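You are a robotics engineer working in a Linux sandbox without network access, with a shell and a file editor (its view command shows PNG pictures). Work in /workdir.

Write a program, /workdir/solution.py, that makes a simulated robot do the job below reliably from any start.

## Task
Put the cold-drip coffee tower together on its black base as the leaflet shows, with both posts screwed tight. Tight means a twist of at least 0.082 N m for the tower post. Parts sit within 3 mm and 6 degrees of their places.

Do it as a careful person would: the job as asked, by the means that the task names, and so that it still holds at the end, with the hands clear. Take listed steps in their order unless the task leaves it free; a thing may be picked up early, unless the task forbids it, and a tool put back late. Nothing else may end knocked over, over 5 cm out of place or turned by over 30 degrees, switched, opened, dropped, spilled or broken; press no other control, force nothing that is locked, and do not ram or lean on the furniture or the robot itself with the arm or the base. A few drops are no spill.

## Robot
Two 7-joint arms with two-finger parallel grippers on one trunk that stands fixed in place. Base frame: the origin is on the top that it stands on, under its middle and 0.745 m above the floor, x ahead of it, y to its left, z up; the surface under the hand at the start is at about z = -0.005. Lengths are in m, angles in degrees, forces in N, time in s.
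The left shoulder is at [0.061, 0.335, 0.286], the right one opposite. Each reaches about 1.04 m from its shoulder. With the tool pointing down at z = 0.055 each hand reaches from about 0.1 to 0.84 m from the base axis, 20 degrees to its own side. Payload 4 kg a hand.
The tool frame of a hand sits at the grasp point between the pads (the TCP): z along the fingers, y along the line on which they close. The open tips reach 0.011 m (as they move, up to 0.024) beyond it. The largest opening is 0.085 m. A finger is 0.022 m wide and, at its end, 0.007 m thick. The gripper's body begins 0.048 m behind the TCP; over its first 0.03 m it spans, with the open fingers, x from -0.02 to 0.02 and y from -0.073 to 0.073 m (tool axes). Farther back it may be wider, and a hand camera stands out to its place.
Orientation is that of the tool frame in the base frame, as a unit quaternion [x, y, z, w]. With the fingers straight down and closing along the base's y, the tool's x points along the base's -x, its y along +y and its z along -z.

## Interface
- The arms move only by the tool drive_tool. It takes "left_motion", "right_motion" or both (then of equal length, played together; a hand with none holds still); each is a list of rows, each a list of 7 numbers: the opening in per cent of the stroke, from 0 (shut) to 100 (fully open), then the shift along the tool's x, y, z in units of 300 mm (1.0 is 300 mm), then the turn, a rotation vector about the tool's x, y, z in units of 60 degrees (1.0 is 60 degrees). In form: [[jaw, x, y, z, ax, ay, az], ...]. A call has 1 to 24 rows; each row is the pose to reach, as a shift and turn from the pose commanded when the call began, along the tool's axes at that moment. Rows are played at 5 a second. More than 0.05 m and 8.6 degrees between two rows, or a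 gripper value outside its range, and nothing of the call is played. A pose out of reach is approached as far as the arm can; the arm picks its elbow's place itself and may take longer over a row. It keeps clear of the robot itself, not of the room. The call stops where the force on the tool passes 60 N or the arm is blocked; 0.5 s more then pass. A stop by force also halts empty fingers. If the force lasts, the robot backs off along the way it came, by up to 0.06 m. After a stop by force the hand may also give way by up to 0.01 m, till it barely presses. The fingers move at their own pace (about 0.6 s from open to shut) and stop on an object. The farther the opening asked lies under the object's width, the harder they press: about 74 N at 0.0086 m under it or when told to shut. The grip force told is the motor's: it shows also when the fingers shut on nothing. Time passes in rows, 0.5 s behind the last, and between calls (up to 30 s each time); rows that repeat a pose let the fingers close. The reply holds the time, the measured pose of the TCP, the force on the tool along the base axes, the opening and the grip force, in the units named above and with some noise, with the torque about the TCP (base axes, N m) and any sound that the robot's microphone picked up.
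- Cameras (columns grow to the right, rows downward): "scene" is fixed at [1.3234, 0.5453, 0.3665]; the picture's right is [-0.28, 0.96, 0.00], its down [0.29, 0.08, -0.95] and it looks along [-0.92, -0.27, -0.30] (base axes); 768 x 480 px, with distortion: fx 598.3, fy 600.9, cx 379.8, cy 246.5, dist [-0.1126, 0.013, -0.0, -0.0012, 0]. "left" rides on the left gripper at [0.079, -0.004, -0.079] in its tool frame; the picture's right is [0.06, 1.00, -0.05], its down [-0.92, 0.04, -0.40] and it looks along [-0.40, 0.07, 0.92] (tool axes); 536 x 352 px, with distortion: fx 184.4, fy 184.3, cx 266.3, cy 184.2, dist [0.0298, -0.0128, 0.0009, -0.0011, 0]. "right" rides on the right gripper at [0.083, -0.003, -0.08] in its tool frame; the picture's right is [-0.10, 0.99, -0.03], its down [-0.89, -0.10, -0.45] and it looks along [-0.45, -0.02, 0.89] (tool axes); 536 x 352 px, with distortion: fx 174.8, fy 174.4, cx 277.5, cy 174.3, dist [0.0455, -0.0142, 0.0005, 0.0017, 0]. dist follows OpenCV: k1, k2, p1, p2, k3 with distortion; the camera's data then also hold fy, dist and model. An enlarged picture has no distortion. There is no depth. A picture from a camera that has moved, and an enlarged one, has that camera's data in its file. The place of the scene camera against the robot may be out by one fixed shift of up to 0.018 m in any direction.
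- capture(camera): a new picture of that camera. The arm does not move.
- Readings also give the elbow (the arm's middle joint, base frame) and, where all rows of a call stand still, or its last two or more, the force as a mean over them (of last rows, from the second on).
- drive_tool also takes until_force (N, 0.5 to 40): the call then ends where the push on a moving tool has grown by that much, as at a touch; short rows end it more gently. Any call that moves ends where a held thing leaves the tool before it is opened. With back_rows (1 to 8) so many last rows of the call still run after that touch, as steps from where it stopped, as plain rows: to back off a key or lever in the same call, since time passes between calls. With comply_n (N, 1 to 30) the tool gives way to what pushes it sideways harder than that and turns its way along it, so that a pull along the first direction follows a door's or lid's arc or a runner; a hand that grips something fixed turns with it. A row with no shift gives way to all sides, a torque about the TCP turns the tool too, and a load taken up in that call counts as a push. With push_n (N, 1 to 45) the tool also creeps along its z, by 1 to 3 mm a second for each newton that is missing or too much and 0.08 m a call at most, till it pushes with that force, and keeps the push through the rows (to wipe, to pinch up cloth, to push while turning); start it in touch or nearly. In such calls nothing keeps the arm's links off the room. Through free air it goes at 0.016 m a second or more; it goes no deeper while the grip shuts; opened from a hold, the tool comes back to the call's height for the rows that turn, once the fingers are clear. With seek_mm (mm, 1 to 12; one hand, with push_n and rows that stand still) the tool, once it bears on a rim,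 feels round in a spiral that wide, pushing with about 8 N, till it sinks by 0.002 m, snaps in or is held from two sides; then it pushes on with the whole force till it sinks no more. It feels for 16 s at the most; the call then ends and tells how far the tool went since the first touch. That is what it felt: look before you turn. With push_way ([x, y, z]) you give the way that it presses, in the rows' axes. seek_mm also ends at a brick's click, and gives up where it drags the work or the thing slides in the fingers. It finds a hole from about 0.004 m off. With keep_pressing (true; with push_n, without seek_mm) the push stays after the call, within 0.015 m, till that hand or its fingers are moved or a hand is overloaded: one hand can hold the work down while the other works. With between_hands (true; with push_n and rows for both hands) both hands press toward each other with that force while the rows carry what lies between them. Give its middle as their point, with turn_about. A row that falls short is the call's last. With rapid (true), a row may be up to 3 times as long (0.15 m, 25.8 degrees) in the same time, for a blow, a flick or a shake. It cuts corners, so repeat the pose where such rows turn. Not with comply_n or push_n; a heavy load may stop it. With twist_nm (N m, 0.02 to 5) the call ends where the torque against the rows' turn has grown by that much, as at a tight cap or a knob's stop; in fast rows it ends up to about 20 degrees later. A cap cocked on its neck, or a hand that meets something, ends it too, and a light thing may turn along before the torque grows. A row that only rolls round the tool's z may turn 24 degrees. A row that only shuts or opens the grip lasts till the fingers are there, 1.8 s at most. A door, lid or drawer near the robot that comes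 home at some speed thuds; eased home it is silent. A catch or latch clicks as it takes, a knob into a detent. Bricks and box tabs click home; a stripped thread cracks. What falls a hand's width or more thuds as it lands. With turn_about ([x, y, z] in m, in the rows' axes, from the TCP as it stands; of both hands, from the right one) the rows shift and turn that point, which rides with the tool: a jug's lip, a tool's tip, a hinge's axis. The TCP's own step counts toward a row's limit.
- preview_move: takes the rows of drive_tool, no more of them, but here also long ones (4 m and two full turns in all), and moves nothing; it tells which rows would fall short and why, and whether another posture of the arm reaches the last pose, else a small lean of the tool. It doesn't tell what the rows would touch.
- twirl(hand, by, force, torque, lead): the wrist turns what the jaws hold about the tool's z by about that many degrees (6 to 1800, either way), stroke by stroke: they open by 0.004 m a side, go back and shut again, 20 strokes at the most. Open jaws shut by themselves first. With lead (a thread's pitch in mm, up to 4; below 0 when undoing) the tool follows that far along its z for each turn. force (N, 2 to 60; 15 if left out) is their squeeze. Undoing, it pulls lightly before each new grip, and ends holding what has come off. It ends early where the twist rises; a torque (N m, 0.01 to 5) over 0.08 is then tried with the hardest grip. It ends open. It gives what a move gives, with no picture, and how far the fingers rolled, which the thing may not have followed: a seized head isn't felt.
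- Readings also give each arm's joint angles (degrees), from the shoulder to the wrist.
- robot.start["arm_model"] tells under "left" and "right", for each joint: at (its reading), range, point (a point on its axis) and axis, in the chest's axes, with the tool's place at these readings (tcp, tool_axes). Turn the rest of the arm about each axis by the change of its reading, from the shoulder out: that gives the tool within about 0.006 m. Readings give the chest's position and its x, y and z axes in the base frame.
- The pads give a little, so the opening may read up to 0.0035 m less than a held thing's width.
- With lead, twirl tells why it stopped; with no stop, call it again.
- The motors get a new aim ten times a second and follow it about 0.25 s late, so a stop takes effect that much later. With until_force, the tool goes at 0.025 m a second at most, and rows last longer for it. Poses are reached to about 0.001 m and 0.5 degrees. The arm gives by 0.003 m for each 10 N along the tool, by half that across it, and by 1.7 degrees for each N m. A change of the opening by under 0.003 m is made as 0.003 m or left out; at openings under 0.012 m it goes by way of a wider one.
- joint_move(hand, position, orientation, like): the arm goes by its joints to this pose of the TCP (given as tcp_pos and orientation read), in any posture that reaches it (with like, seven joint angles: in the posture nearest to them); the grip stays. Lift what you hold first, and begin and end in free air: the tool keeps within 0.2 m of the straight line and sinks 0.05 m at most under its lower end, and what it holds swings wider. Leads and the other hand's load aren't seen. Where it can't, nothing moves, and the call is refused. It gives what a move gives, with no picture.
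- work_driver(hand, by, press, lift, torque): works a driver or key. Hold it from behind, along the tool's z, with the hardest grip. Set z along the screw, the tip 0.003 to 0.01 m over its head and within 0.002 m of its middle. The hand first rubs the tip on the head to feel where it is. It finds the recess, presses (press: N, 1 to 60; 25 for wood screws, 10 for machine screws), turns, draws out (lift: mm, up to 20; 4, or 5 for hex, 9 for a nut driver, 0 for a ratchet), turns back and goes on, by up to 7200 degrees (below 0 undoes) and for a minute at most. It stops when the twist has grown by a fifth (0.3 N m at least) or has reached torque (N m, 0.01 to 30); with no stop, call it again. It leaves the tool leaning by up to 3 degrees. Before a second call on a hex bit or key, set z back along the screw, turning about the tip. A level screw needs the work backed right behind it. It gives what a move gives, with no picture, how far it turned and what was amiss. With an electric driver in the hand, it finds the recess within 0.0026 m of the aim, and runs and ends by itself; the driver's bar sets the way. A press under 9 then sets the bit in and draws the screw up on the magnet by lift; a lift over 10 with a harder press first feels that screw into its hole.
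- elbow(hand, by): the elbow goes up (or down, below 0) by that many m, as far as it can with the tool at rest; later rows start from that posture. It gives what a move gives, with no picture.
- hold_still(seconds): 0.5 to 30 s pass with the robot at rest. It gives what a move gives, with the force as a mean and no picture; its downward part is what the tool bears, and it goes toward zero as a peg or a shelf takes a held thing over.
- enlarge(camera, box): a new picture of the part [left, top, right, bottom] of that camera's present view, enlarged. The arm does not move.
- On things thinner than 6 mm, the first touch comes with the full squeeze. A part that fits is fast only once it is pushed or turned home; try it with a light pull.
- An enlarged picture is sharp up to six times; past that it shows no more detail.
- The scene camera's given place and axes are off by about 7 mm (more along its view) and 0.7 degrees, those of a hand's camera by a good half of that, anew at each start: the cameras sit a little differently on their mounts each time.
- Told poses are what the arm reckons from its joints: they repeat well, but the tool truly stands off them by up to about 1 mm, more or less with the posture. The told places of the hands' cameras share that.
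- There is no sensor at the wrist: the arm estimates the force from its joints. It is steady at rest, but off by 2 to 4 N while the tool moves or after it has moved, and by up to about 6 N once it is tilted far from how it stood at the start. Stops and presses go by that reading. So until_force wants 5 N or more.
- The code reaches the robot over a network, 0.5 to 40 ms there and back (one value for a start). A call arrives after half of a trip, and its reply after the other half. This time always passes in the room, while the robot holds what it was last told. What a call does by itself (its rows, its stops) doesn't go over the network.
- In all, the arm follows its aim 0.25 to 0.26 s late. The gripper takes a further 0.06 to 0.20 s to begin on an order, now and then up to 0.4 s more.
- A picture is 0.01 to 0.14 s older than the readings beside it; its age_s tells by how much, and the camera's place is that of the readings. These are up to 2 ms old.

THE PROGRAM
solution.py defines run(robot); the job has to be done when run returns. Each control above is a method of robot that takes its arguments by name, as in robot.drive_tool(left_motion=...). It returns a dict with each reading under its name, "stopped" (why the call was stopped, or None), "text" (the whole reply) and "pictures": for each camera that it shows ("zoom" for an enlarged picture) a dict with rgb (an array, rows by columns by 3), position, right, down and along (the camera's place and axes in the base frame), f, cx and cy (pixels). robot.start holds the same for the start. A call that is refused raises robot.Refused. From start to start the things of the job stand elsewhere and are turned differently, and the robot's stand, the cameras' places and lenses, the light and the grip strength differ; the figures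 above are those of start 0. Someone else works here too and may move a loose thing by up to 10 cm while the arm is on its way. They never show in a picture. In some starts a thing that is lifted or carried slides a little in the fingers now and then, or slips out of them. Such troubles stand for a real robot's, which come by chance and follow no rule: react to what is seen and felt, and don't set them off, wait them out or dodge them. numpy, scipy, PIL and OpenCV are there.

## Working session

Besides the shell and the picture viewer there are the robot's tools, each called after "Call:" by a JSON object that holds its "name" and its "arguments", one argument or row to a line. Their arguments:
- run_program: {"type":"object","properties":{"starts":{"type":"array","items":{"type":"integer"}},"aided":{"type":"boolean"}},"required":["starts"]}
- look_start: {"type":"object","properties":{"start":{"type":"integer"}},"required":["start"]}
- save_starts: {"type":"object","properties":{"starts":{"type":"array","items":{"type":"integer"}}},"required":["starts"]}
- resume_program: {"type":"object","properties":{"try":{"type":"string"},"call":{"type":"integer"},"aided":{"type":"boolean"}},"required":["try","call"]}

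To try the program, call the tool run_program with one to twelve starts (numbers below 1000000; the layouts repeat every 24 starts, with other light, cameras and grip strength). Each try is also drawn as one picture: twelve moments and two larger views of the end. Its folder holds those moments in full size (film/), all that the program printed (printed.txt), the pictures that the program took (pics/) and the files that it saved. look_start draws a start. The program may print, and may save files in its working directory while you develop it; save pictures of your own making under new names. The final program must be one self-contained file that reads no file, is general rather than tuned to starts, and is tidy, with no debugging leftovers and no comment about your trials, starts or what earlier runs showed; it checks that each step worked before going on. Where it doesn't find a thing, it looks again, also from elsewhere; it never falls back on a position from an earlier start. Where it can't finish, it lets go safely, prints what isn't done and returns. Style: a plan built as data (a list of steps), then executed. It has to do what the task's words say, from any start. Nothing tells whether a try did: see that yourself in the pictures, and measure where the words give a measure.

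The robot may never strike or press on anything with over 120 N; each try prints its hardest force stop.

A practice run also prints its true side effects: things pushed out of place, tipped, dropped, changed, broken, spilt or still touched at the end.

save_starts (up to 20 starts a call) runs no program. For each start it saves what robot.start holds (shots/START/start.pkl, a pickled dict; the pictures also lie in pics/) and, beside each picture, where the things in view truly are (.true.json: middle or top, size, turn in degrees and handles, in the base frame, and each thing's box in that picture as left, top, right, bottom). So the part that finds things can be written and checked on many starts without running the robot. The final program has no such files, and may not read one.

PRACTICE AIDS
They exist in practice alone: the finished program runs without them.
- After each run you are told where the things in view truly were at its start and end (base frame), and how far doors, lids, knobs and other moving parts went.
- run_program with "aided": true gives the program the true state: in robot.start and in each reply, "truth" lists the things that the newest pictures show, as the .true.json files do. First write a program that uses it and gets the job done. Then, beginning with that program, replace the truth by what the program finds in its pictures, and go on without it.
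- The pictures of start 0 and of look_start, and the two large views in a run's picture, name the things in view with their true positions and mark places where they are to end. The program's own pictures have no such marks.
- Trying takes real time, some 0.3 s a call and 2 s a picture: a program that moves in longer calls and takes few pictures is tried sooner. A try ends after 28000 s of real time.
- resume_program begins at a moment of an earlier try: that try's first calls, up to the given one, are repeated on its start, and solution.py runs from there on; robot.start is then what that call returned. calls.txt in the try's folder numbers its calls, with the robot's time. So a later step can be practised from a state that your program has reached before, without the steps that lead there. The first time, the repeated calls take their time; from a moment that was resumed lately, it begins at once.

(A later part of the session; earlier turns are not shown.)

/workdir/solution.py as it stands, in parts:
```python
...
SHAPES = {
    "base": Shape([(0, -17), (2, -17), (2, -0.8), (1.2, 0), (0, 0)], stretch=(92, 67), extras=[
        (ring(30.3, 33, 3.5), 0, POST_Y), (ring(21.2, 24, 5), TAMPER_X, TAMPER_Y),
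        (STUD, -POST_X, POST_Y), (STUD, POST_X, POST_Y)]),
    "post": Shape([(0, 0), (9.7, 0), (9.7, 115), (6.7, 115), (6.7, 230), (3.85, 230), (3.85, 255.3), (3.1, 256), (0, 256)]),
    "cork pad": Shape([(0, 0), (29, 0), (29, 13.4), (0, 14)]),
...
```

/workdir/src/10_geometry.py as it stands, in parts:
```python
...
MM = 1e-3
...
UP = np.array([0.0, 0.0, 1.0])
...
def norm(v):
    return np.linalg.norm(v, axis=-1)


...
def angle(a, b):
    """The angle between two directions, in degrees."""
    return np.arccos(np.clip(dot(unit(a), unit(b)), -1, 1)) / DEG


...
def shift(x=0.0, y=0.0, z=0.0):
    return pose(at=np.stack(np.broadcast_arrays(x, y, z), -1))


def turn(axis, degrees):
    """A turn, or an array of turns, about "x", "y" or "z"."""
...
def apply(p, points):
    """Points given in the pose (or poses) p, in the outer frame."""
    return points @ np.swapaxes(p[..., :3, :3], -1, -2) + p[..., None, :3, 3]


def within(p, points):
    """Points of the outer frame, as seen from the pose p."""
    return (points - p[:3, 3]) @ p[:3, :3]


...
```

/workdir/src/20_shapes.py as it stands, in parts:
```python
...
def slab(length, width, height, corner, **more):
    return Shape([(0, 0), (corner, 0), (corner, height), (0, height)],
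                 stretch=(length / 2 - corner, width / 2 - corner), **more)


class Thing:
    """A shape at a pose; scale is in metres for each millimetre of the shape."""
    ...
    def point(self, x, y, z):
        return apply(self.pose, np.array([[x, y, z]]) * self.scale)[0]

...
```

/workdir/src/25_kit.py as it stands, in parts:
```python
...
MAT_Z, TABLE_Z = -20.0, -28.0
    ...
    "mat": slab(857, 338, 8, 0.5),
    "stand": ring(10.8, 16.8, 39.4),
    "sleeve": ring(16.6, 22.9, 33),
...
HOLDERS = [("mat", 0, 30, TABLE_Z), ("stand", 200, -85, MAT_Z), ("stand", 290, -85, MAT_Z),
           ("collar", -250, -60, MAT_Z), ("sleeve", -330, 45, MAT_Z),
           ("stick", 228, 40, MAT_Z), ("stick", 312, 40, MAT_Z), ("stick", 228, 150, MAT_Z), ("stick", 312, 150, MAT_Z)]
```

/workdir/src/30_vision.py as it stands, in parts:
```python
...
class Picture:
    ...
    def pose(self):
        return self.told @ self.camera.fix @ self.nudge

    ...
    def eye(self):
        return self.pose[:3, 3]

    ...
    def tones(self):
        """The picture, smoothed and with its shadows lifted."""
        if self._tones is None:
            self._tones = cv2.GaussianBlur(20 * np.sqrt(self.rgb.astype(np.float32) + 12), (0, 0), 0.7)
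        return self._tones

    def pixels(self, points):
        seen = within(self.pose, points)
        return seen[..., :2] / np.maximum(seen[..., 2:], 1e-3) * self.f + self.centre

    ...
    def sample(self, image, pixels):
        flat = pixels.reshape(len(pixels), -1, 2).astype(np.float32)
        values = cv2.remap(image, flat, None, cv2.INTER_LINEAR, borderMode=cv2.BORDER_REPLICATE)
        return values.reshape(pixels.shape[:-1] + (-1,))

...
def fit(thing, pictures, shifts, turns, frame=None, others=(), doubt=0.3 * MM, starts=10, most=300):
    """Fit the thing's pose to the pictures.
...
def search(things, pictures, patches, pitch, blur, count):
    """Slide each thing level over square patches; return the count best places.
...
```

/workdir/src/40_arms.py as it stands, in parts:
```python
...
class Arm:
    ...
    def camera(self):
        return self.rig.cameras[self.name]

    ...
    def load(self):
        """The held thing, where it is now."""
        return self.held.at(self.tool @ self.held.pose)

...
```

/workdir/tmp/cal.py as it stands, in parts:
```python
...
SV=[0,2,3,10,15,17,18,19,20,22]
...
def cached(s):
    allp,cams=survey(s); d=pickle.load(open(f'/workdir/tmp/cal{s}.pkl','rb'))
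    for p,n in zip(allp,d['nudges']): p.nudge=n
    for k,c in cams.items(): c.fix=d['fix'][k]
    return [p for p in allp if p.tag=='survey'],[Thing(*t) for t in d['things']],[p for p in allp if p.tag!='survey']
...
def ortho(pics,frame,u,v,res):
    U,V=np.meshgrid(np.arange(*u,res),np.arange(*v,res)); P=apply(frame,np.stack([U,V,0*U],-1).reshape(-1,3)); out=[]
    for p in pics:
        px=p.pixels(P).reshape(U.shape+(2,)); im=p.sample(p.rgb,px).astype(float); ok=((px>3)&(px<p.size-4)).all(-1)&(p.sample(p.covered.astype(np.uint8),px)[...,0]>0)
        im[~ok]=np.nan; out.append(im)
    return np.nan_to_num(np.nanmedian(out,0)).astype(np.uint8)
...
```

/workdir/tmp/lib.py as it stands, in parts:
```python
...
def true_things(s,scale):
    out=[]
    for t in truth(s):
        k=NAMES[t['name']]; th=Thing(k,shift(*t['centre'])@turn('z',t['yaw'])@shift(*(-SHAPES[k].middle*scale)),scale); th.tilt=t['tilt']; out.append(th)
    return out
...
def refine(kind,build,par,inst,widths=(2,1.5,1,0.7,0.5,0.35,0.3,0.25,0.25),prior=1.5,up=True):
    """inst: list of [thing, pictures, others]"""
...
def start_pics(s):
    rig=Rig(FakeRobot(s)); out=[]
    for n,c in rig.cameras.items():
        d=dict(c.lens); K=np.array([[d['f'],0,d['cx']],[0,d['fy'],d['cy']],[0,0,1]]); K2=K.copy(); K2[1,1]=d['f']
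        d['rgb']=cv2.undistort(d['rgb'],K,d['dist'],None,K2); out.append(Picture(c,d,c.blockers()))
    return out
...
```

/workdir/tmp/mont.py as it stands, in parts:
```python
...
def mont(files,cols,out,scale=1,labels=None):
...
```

View /workdir/tmp/a.png

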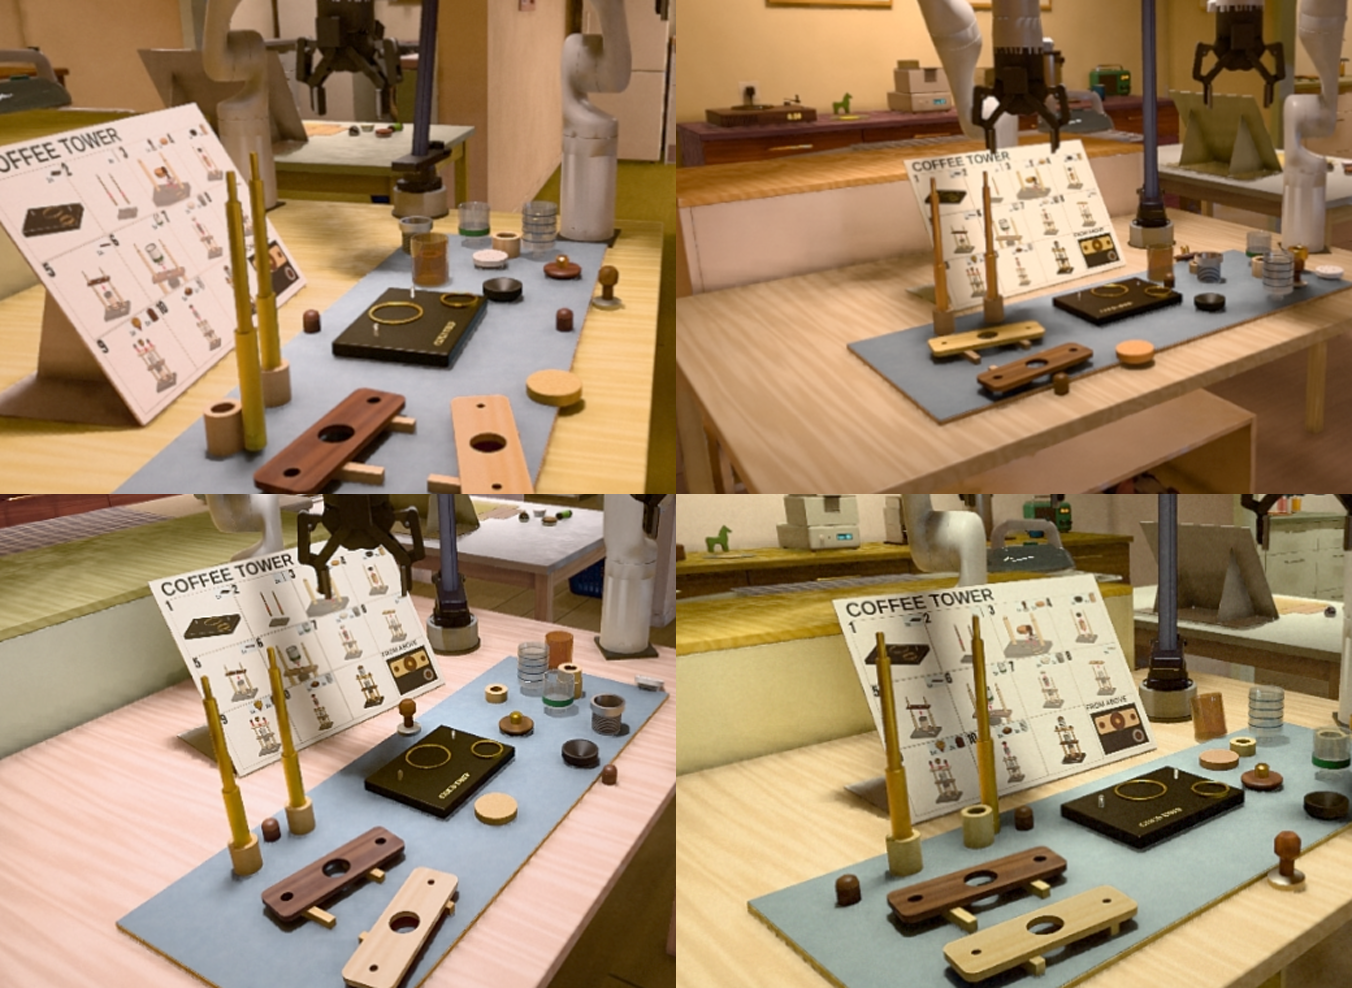

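```bash
cd /workdir && rm -f tmp/a.png; cat > tmp/t.py <<'E'
from cal import *
from scipy.optimize import least_squares
# corners read from the start pictures (top-left, top-right, bottom-right, bottom-left) in the montage
C={3:[(903,155),(1078,140),(1124,270),(942,316)],18:[(148,580),(358,535),(437,672),(218,776)],22:[(832,598),(1092,573),(1154,762),(900,822)]}
O={3:(676,0),18:(0,494),22:(676,494)}
for s,c in C.items():
    pics,th,_=cached(s); b=th[0]; p=start_pics(s)[2]; p.camera.fix=pics[-1].camera.fix
    px=(np.array(c)-O[s])/1.3+(0,60)
    def P(x): return b.pose@shift(x[0],x[1],TABLE_Z*b.scale)@turn('z',x[2])@turn('x',-x[3])@shift(y=-x[5]/2)
    def r(x): return (p.pixels(apply(P(x),np.array([(1,-1,0),(-1,-1,0),(-1,1,0),(1,1,0)])*(x[4]/2,x[5]/2,0)))-px).ravel()
    o=least_squares(r,[0,-.19,0,60,.4,.3]); print(s,o.x*[1e3,1e3,1,1,1e3,1e3],o.fun.std())
    SHAPES['leaflet']=slab(400,300,3,.5); I=[[Thing('leaflet',P(o.x)@shift(z=-0.003),MM),pics,th]]
    refine('leaflet',lambda l,w,h:slab(l,w,h,.5),dict(l=o.x[4]*1e3,w=o.x[5]*1e3,h=3),I,widths=(5,4,3,2,1,.7,.5,.5),prior=8,up=False)
    t=I[0][0]; print(angle(t.axis,UP),within(b.pose,t.middle)*1000-(0,0,TABLE_Z*b.scale*1000))
E
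python tmp/t.py
```

```text
3 [  45.3  -176.07   -0.95   61.56  370.7   286.3 ] 1.586545482233144
leaflet score 0.26 7 l=363.32, w=275.36, h=2.17?
62.02962514206146 [  41.95 -243.02  126.51]
18 [ -57.8  -240.21  -11.65   57.27  389.56  279.15] 5.544058427832839
leaflet score 0.20 6 l=388.19?, w=290.29?, h=12.14?
55.17220806838871 [ -79.21 -322.87  118.06]
22 [   4.   -239.48   -8.75   59.36  392.05  311.27] 1.471910590469432
leaflet score 0.22 7 l=389.77, w=310.67?, h=0.60?
58.5469458546946 [  -8.83 -320.15  136.88]
```

```bash
cd /workdir && rm -f tmp/a.png; cat > tmp/t.py <<'E'
from cal import *
import warnings; warnings.simplefilter('ignore')
ims=[]
for s in (3,18,22,20):
    pics,th,_=cached(s); b=th[0]; best=[]
    # photo-consistent plane
    from scipy.optimize import minimize
    P=lambda x:b.pose@shift(0,x[0]*MM,TABLE_Z*b.scale)@turn('z',x[1])@turn('x',-x[2])
    U,V=np.meshgrid(np.arange(-.12,.12,.003),np.arange(-.22,-.02,.003)); G=np.stack([U,V,0*U],-1).reshape(-1,3)
    for p in pics: g=p.tones.mean(2); p.hp=[cv2.GaussianBlur(g,(0,0),k)-cv2.GaussianBlur(g,(0,0),4*k) for k in (6,1.5)]
    def cost(x,l):
        X=apply(P(x),G); A=[]
        for p in pics:
            px=p.pixels(X); v=p.sample(p.hp[l],px[:,None])[:,0,0]; v[~((px>0)&(px<p.size)).all(1)]=0; A.append(np.tanh(v/20))
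        A=np.array(A); return -((A.sum(0)**2).sum()-(A**2).sum())
    x=min(([v,y,60] for v in range(-260,-150,8) for y in range(-12,13,3)),key=lambda x:cost(x,0))
    for l in (0,1): x=minimize(cost,x,(l,),method='Nelder-Mead',options=dict(initial_simplex=np.array(x)+np.r_[np.zeros((1,3)),np.eye(3)*2])).x
    print(s,x,b.scale)
    im=ortho(pics[-1:],P(x),(-.3,.3),(-.34,.02),0.001)[:,::-1,::-1].copy()
    for i in range(0,600,50):
        for j in range(40,360,50): cv2.circle(im,(i,j),1,(0,0,255),-1)
    ims.append(im)
mont(ims,2,'tmp/a.png')
E
python tmp/t.py
```

```text
3 [-183.31    4.     58.82] 0.0009515401980448203
18 [-188.17   -0.84   55.23] 0.0009270756513994131
22 [-45.93 -84.23  12.62] 0.0009541522092910639
20 [-174.26    4.2    59.98] 0.0009844630898034569
```

View /workdir/tmp/a.png

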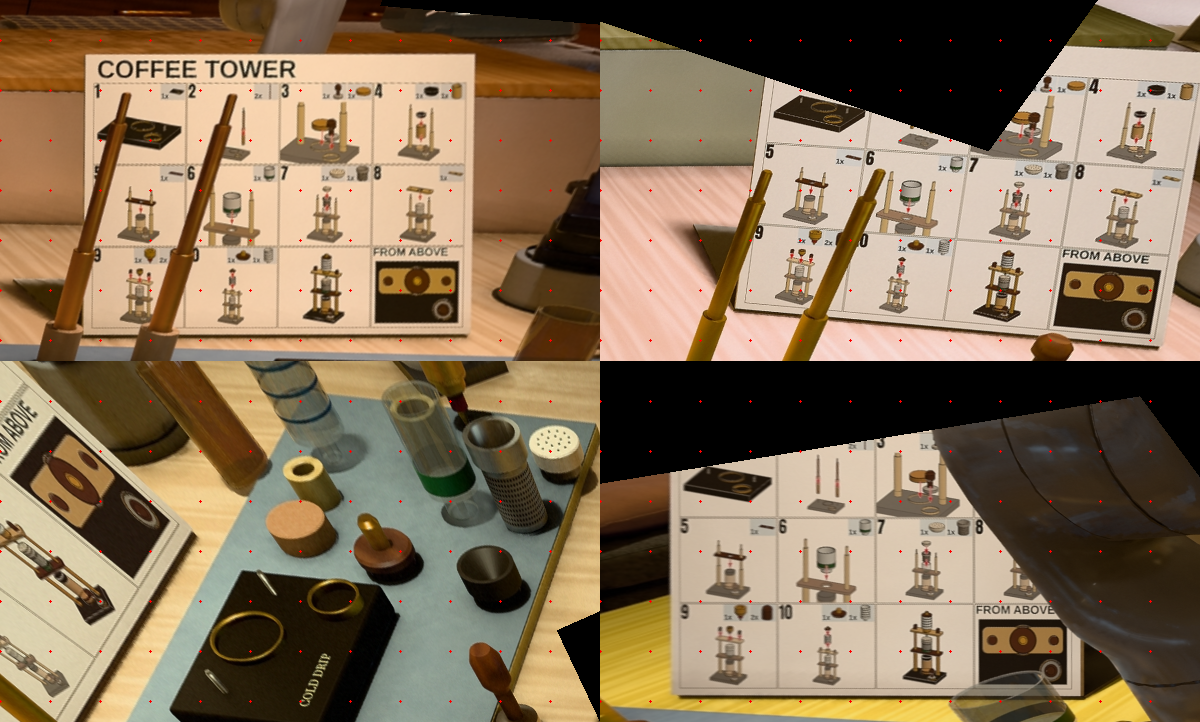

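```bash
cd /workdir && sed -i 's|^    "stand": ring|    "leaflet": slab(415, 297, 3, 0.5),\n&|' src/25_kit.py && cat > tmp/t.py <<'E'
from cal import *
import sys
out={}
for s in SV[int(sys.argv[1])::2]:
    pics,th,_=cached(s); b=th[0]; sc=b.scale; t0=time.time()
    H=[Thing(k,b.pose@shift(*np.multiply(x,sc)),sc) for k,*x in HOLDERS]
    level=pose(b.pose[:3,:3],(0,0,b.pose[2,3]))
    g=[Thing('leaflet',level@shift(z=TABLE_Z*sc)@turn('z',y)@turn('x',-60)@shift(y=-150*sc),sc) for y in range(-14,15,2)]
    c=search(g,pics,[(*b.point(0,-210,0)[:2],0.12)],5*MM,2.5,3)
    fs=[fit(t,pics,(4,4,1),(1,0,1),frame=pose(b.pose[:3,:3],t.middle)) for t in c]
    print(s,[(round(t.merit,2),round(f.score,2),within(b.pose,f.thing.middle)*1000) for t,f in zip(c,fs)])
    patches=[(*b.point(u,v,0)[:2],0.085) for u in range(-420,421,140) for v in (-150,-20,110,230)]
    P=np.stack(np.meshgrid(np.arange(0.05,1,.14),np.arange(-.6,.7,.14),[0]),-1).reshape(-1,3); Q=within(b.pose,P)
    patches=[(x,y,0.07) for x,y,_ in P[(abs(Q[:,0])<0.53)&(abs(Q[:,1]-0.03)<0.33)]]
    T=true_things(s,sc); R=[]
    for k in dict.fromkeys(t.kind for t in T):
        if 'shelf' in k:
            c=search([Thing(k,level@shift(z=(MAT_Z+12)*sc)@turn('z',y),sc) for y in range(0,180,6)],pics,[(*b.point(280,80,0)[:2],0.16)],6*MM,3,4)
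        else: c=search([Thing(k,level@shift(z=z*sc),sc) for z in (MAT_Z,TABLE_Z)],pics,patches,4*MM,2.2,8)
        for t in c:
            f=fit(t,pics,(2,2,2.5),(2,2,2) if k!='post' else(1,1,0),others=H[1:5]+[b],most=150,starts=5)
            col=[]
            for tr in f.traces:
                p=tr.picture; px=p.pixels(apply(f.thing.pose,tr.points*sc)); m=p.pixels(f.thing.middle); q=np.concatenate([m+(px-m)*a for a in(.3,.55,.75,.88)])
                col.append(np.median(p.sample(p.rgb,q[:,None])[:,0],0))
            n=min(T,key=lambda o:norm(o.middle-f.thing.middle))
            R.append(dict(kind=k,merit=t.merit,score=f.score,seen=f.seen,pose=f.thing.pose,col=np.median(col,0) if col else np.ones(3),true=n.kind,d=norm(n.middle-f.thing.middle)*1000,tilt=n.tilt))
    mat=np.median(ortho(pics,H[0].pose,(-.35,.35),(-.14,.14),.01).reshape(-1,3),0)
    out[s]=R,mat; print(time.time()-t0,len(patches))
pickle.dump(out,open(f'tmp/det{sys.argv[1]}.pkl','wb'))
E
(python -W ignore tmp/t.py 0 > tmp/o0 & python -W ignore tmp/t.py 1 > tmp/o1; wait); cat tmp/o0 tmp/o1 | sed 's/np.float64//g;s/array//g'; cat > tmp/t2.py <<'E'
from cal import *
D={**pickle.load(open('tmp/det0.pkl','rb')),**pickle.load(open('tmp/det1.pkl','rb'))}
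import collections
for k in dict.fromkeys(r['kind'] for r in D[0][0]):
    tp=[];fp=collections.defaultdict(list);cols=[];rank=[]
    for s in SV:
        R,mat=D[s]; R=[r for r in R if r['kind']==k]; good=[r for r in R if r['true']==k and r['d']<6]
        g=max(good,key=lambda r:r['score']) if good else None; tp.append(g['score'] if g else 0); rank.append([r is g for r in R].index(True) if g else -1)
        if g: c=np.log((g['col']+4)/(mat+4)); cols.append([c.mean(),c[0]-c[1],c[1]-c[2]])
        for r in R:
            if r['true']!=k or r['d']>=12: fp[r['true'] if r['d']<35 else '-'].append(r['score'])
    print(k,np.array(tp),rank,'|',[(a,float(round(max(v),2))) for a,v in sorted(fp.items(),key=lambda i:-max(i[1]))[:3]],np.mean(cols,0),np.std(cols,0))
E
python tmp/t2.py
```

```text
0 [((0.37), (0.64), ([  61.52, -268.07,   96.78])), ((0.35), (0.58), ([  46.65, -265.75,   99.53])), ((0.27), (0.5), ([ -37.9 , -273.17,   99.26]))]
22.090704441070557 35
3 [((0.46), (0.71), ([  26.77, -259.86,   95.95])), ((0.36), (0.58), ([  72.27, -256.45,   95.83])), ((0.34), (0.56), ([  89.52, -257.89,   96.94]))]
22.520222663879395 35
15 [((0.37), (0.6), ([ -28.21, -273.97,  102.62])), ((0.37), (0.67), ([ -51.46, -273.43,  103.25])), ((0.29), (0.49), ([  67.07, -271.32,  103.12]))]
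20.39553999900818 34
18 [((0.41), (0.7), ([ -60.09, -273.78,   97.  ])), ((0.33), (0.58), ([  32.95, -290.51,   97.09])), ((0.29), (0.56), ([-105.14, -267.67,   95.68]))]
23.709168195724487 34
20 [((0.53), (0.87), ([  29.69, -249.33,  103.9 ])), ((0.38), (0.67), ([ -16.02, -254.78,  101.89])), ((0.36), (0.67), ([ -77.24, -257.65,  102.79]))]
22.796069860458374 37
2 [((0.47), (0.77), ([  20.87, -268.5 ,   99.77])), ((0.38), (0.63), ([  -4.02, -266.01,  100.72])), ((0.36), (0.61), ([  63.28, -269.6 ,   99.39]))]
22.15904474258423 36
10 [((0.41), (0.65), ([  -7.51, -263.51,   99.06])), ((0.26), (0.5), ([ -49.05, -269.16,   97.93])), ((0.26), (0.57), ([-109.83, -281.46,   95.98]))]
21.606345653533936 31
17 [((0.3), (0.57), ([ -32.91, -276.69,  100.61])), ((0.27), (0.58), ([ -45.13, -275.64,  100.61])), ((0.22), (0.49), ([ -84.42, -271.25,  100.74]))]
18.286231517791748 32
19 [((0.39), (0.68), ([ -56.34, -265.45,  104.34])), ((0.34), (0.58), ([ -20.73, -263.4 ,  102.76])), ((0.34), (0.53), ([ -42.82, -264.16,  102.84]))]
23.220462799072266 36
22 [((0.41), (0.67), ([  10.55, -254.31,   99.28])), ((0.29), (0.49), ([  55.22, -259.05,   97.98])), ((0.29), (0.47), ([  76.86, -260.07,   97.98]))]
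21.347070455551147 31
cup [0.49 0.52 0.54 0.5  0.41 0.47 0.53 0.51 0.52 0.49] [1, 0, 0, 0, 3, 1, 0, 1, 0, 0] | [('flask', 0.43), ('carafe', 0.41), ('basket', 0.35)] [-0.2   0.06  0.07] [0.13 0.03 0.05]
tamper [0.61 0.72 0.66 0.65 0.   0.63 0.73 0.64 0.64 0.64] [0, 0, 0, 0, -1, 1, 0, 0, 0, 0] | [('-', 0.45), ('valve', 0.36), ('knob', 0.33)] [-1.35  0.59  1.41] [0.23 0.07 0.4 ]
cork pad [0.64 0.47 0.78 0.   0.65 0.44 0.8  0.67 0.71 0.73] [3, 3, 0, -1, 4, 4, 0, 2, 2, 2] | [('lid', 0.73), ('-', 0.66), ('funnel', 0.61)] [0.11 0.38 0.61] [0.07 0.05 0.15]
dark shelf [0.65 0.68 0.8  0.7  0.69 0.65 0.75 0.72 0.73 0.65] [0, 1, 1, 0, 1, 0, 0, 1, 1, 1] | [('pale shelf', 0.74), ('dark shelf', 0.38), ('-', 0.37)] [-0.86  0.49  0.89] [0.11 0.14 0.35]
valve [0.61 0.69 0.68 0.64 0.67 0.53 0.69 0.   0.66 0.64] [3, 0, 1, 1, 1, 1, 1, -1, 0, 1] | [('-', 0.5), ('flask', 0.4), ('valve', 0.4)] [-1.13  0.36  1.78] [0.23 0.1  0.42]
basket [0.71 0.72 0.76 0.69 0.65 0.   0.75 0.71 0.   0.67] [0, 0, 0, 0, 0, -1, 0, 0, -1, 0] | [('flask', 0.51), ('cup', 0.39), ('-', 0.37)] [-0.23  0.15  0.14] [0.56 0.09 0.07]
lid [0.59 0.63 0.39 0.63 0.61 0.63 0.67 0.6  0.53 0.61] [0, 0, 4, 0, 0, 0, 0, 0, 0, 0] | [('spreader', 0.47), ('cork pad', 0.46), ('funnel', 0.44)] [-0.97  0.51  1.03] [0.18 0.09 0.35]
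funnel [0.71 0.7  0.72 0.71 0.62 0.41 0.7  0.56 0.4  0.63] [0, 0, 0, 0, 0, 7, 0, 2, 1, 0] | [('lid', 0.52), ('cork pad', 0.51), ('cup', 0.48)] [-1.91  0.38  0.78] [0.15 0.09 0.15]
pale shelf [0.65 0.78 0.83 0.73 0.69 0.71 0.79 0.76 0.78 0.71] [1, 0, 0, 1, 0, 1, 1, 0, 0, 0] | [('dark shelf', 0.77), ('pale shelf', 0.45), ('-', 0.38)] [0.19 0.28 0.49] [0.14 0.08 0.13]
knob [0.68 0.66 0.71 0.66 0.67 0.61 0.7  0.7  0.68 0.67] [1, 0, 0, 0, 0, 0, 0, 0, 0, 0] | [('-', 0.58), ('lid', 0.43), ('tamper', 0.35)] [-0.98  0.6   0.94] [0.12 0.09 0.29]
carafe [0.59 0.49 0.63 0.54 0.56 0.54 0.56 0.59 0.56 0.31] [0, 1, 0, 0, 0, 0, 0, 0, 0, 3] | [('cup', 0.46), ('flask', 0.45), ('basket', 0.35)] [-0.81  0.45  0.83] [0.21 0.14 0.21]
post [0.67 0.63 0.79 0.7  0.66 0.73 0.75 0.69 0.75 0.75] [1, 0, 0, 1, 2, 0, 0, 1, 1, 0] | [('post', 0.54), ('-', 0.38)] [-0.93  0.37  1.98] [0.16 0.1  0.54]
flask [0.51 0.5  0.61 0.54 0.51 0.51 0.55 0.57 0.56 0.51] [1, 0, 0, 0, 1, 0, 0, 3, 0, 0] | [('flask', 0.43), ('basket', 0.34), ('cup', 0.33)] [-0.3   0.06  0.1 ] [0.11 0.05 0.1 ]
spreader [0.7  0.72 0.74 0.69 0.72 0.   0.44 0.7  0.77 0.66] [1, 0, 0, 1, 2, -1, 7, 0, 0, 3] | [('lid', 0.61), ('cup', 0.6), ('funnel', 0.55)] [0.3  0.16 0.14] [0.24 0.03 0.03]
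```

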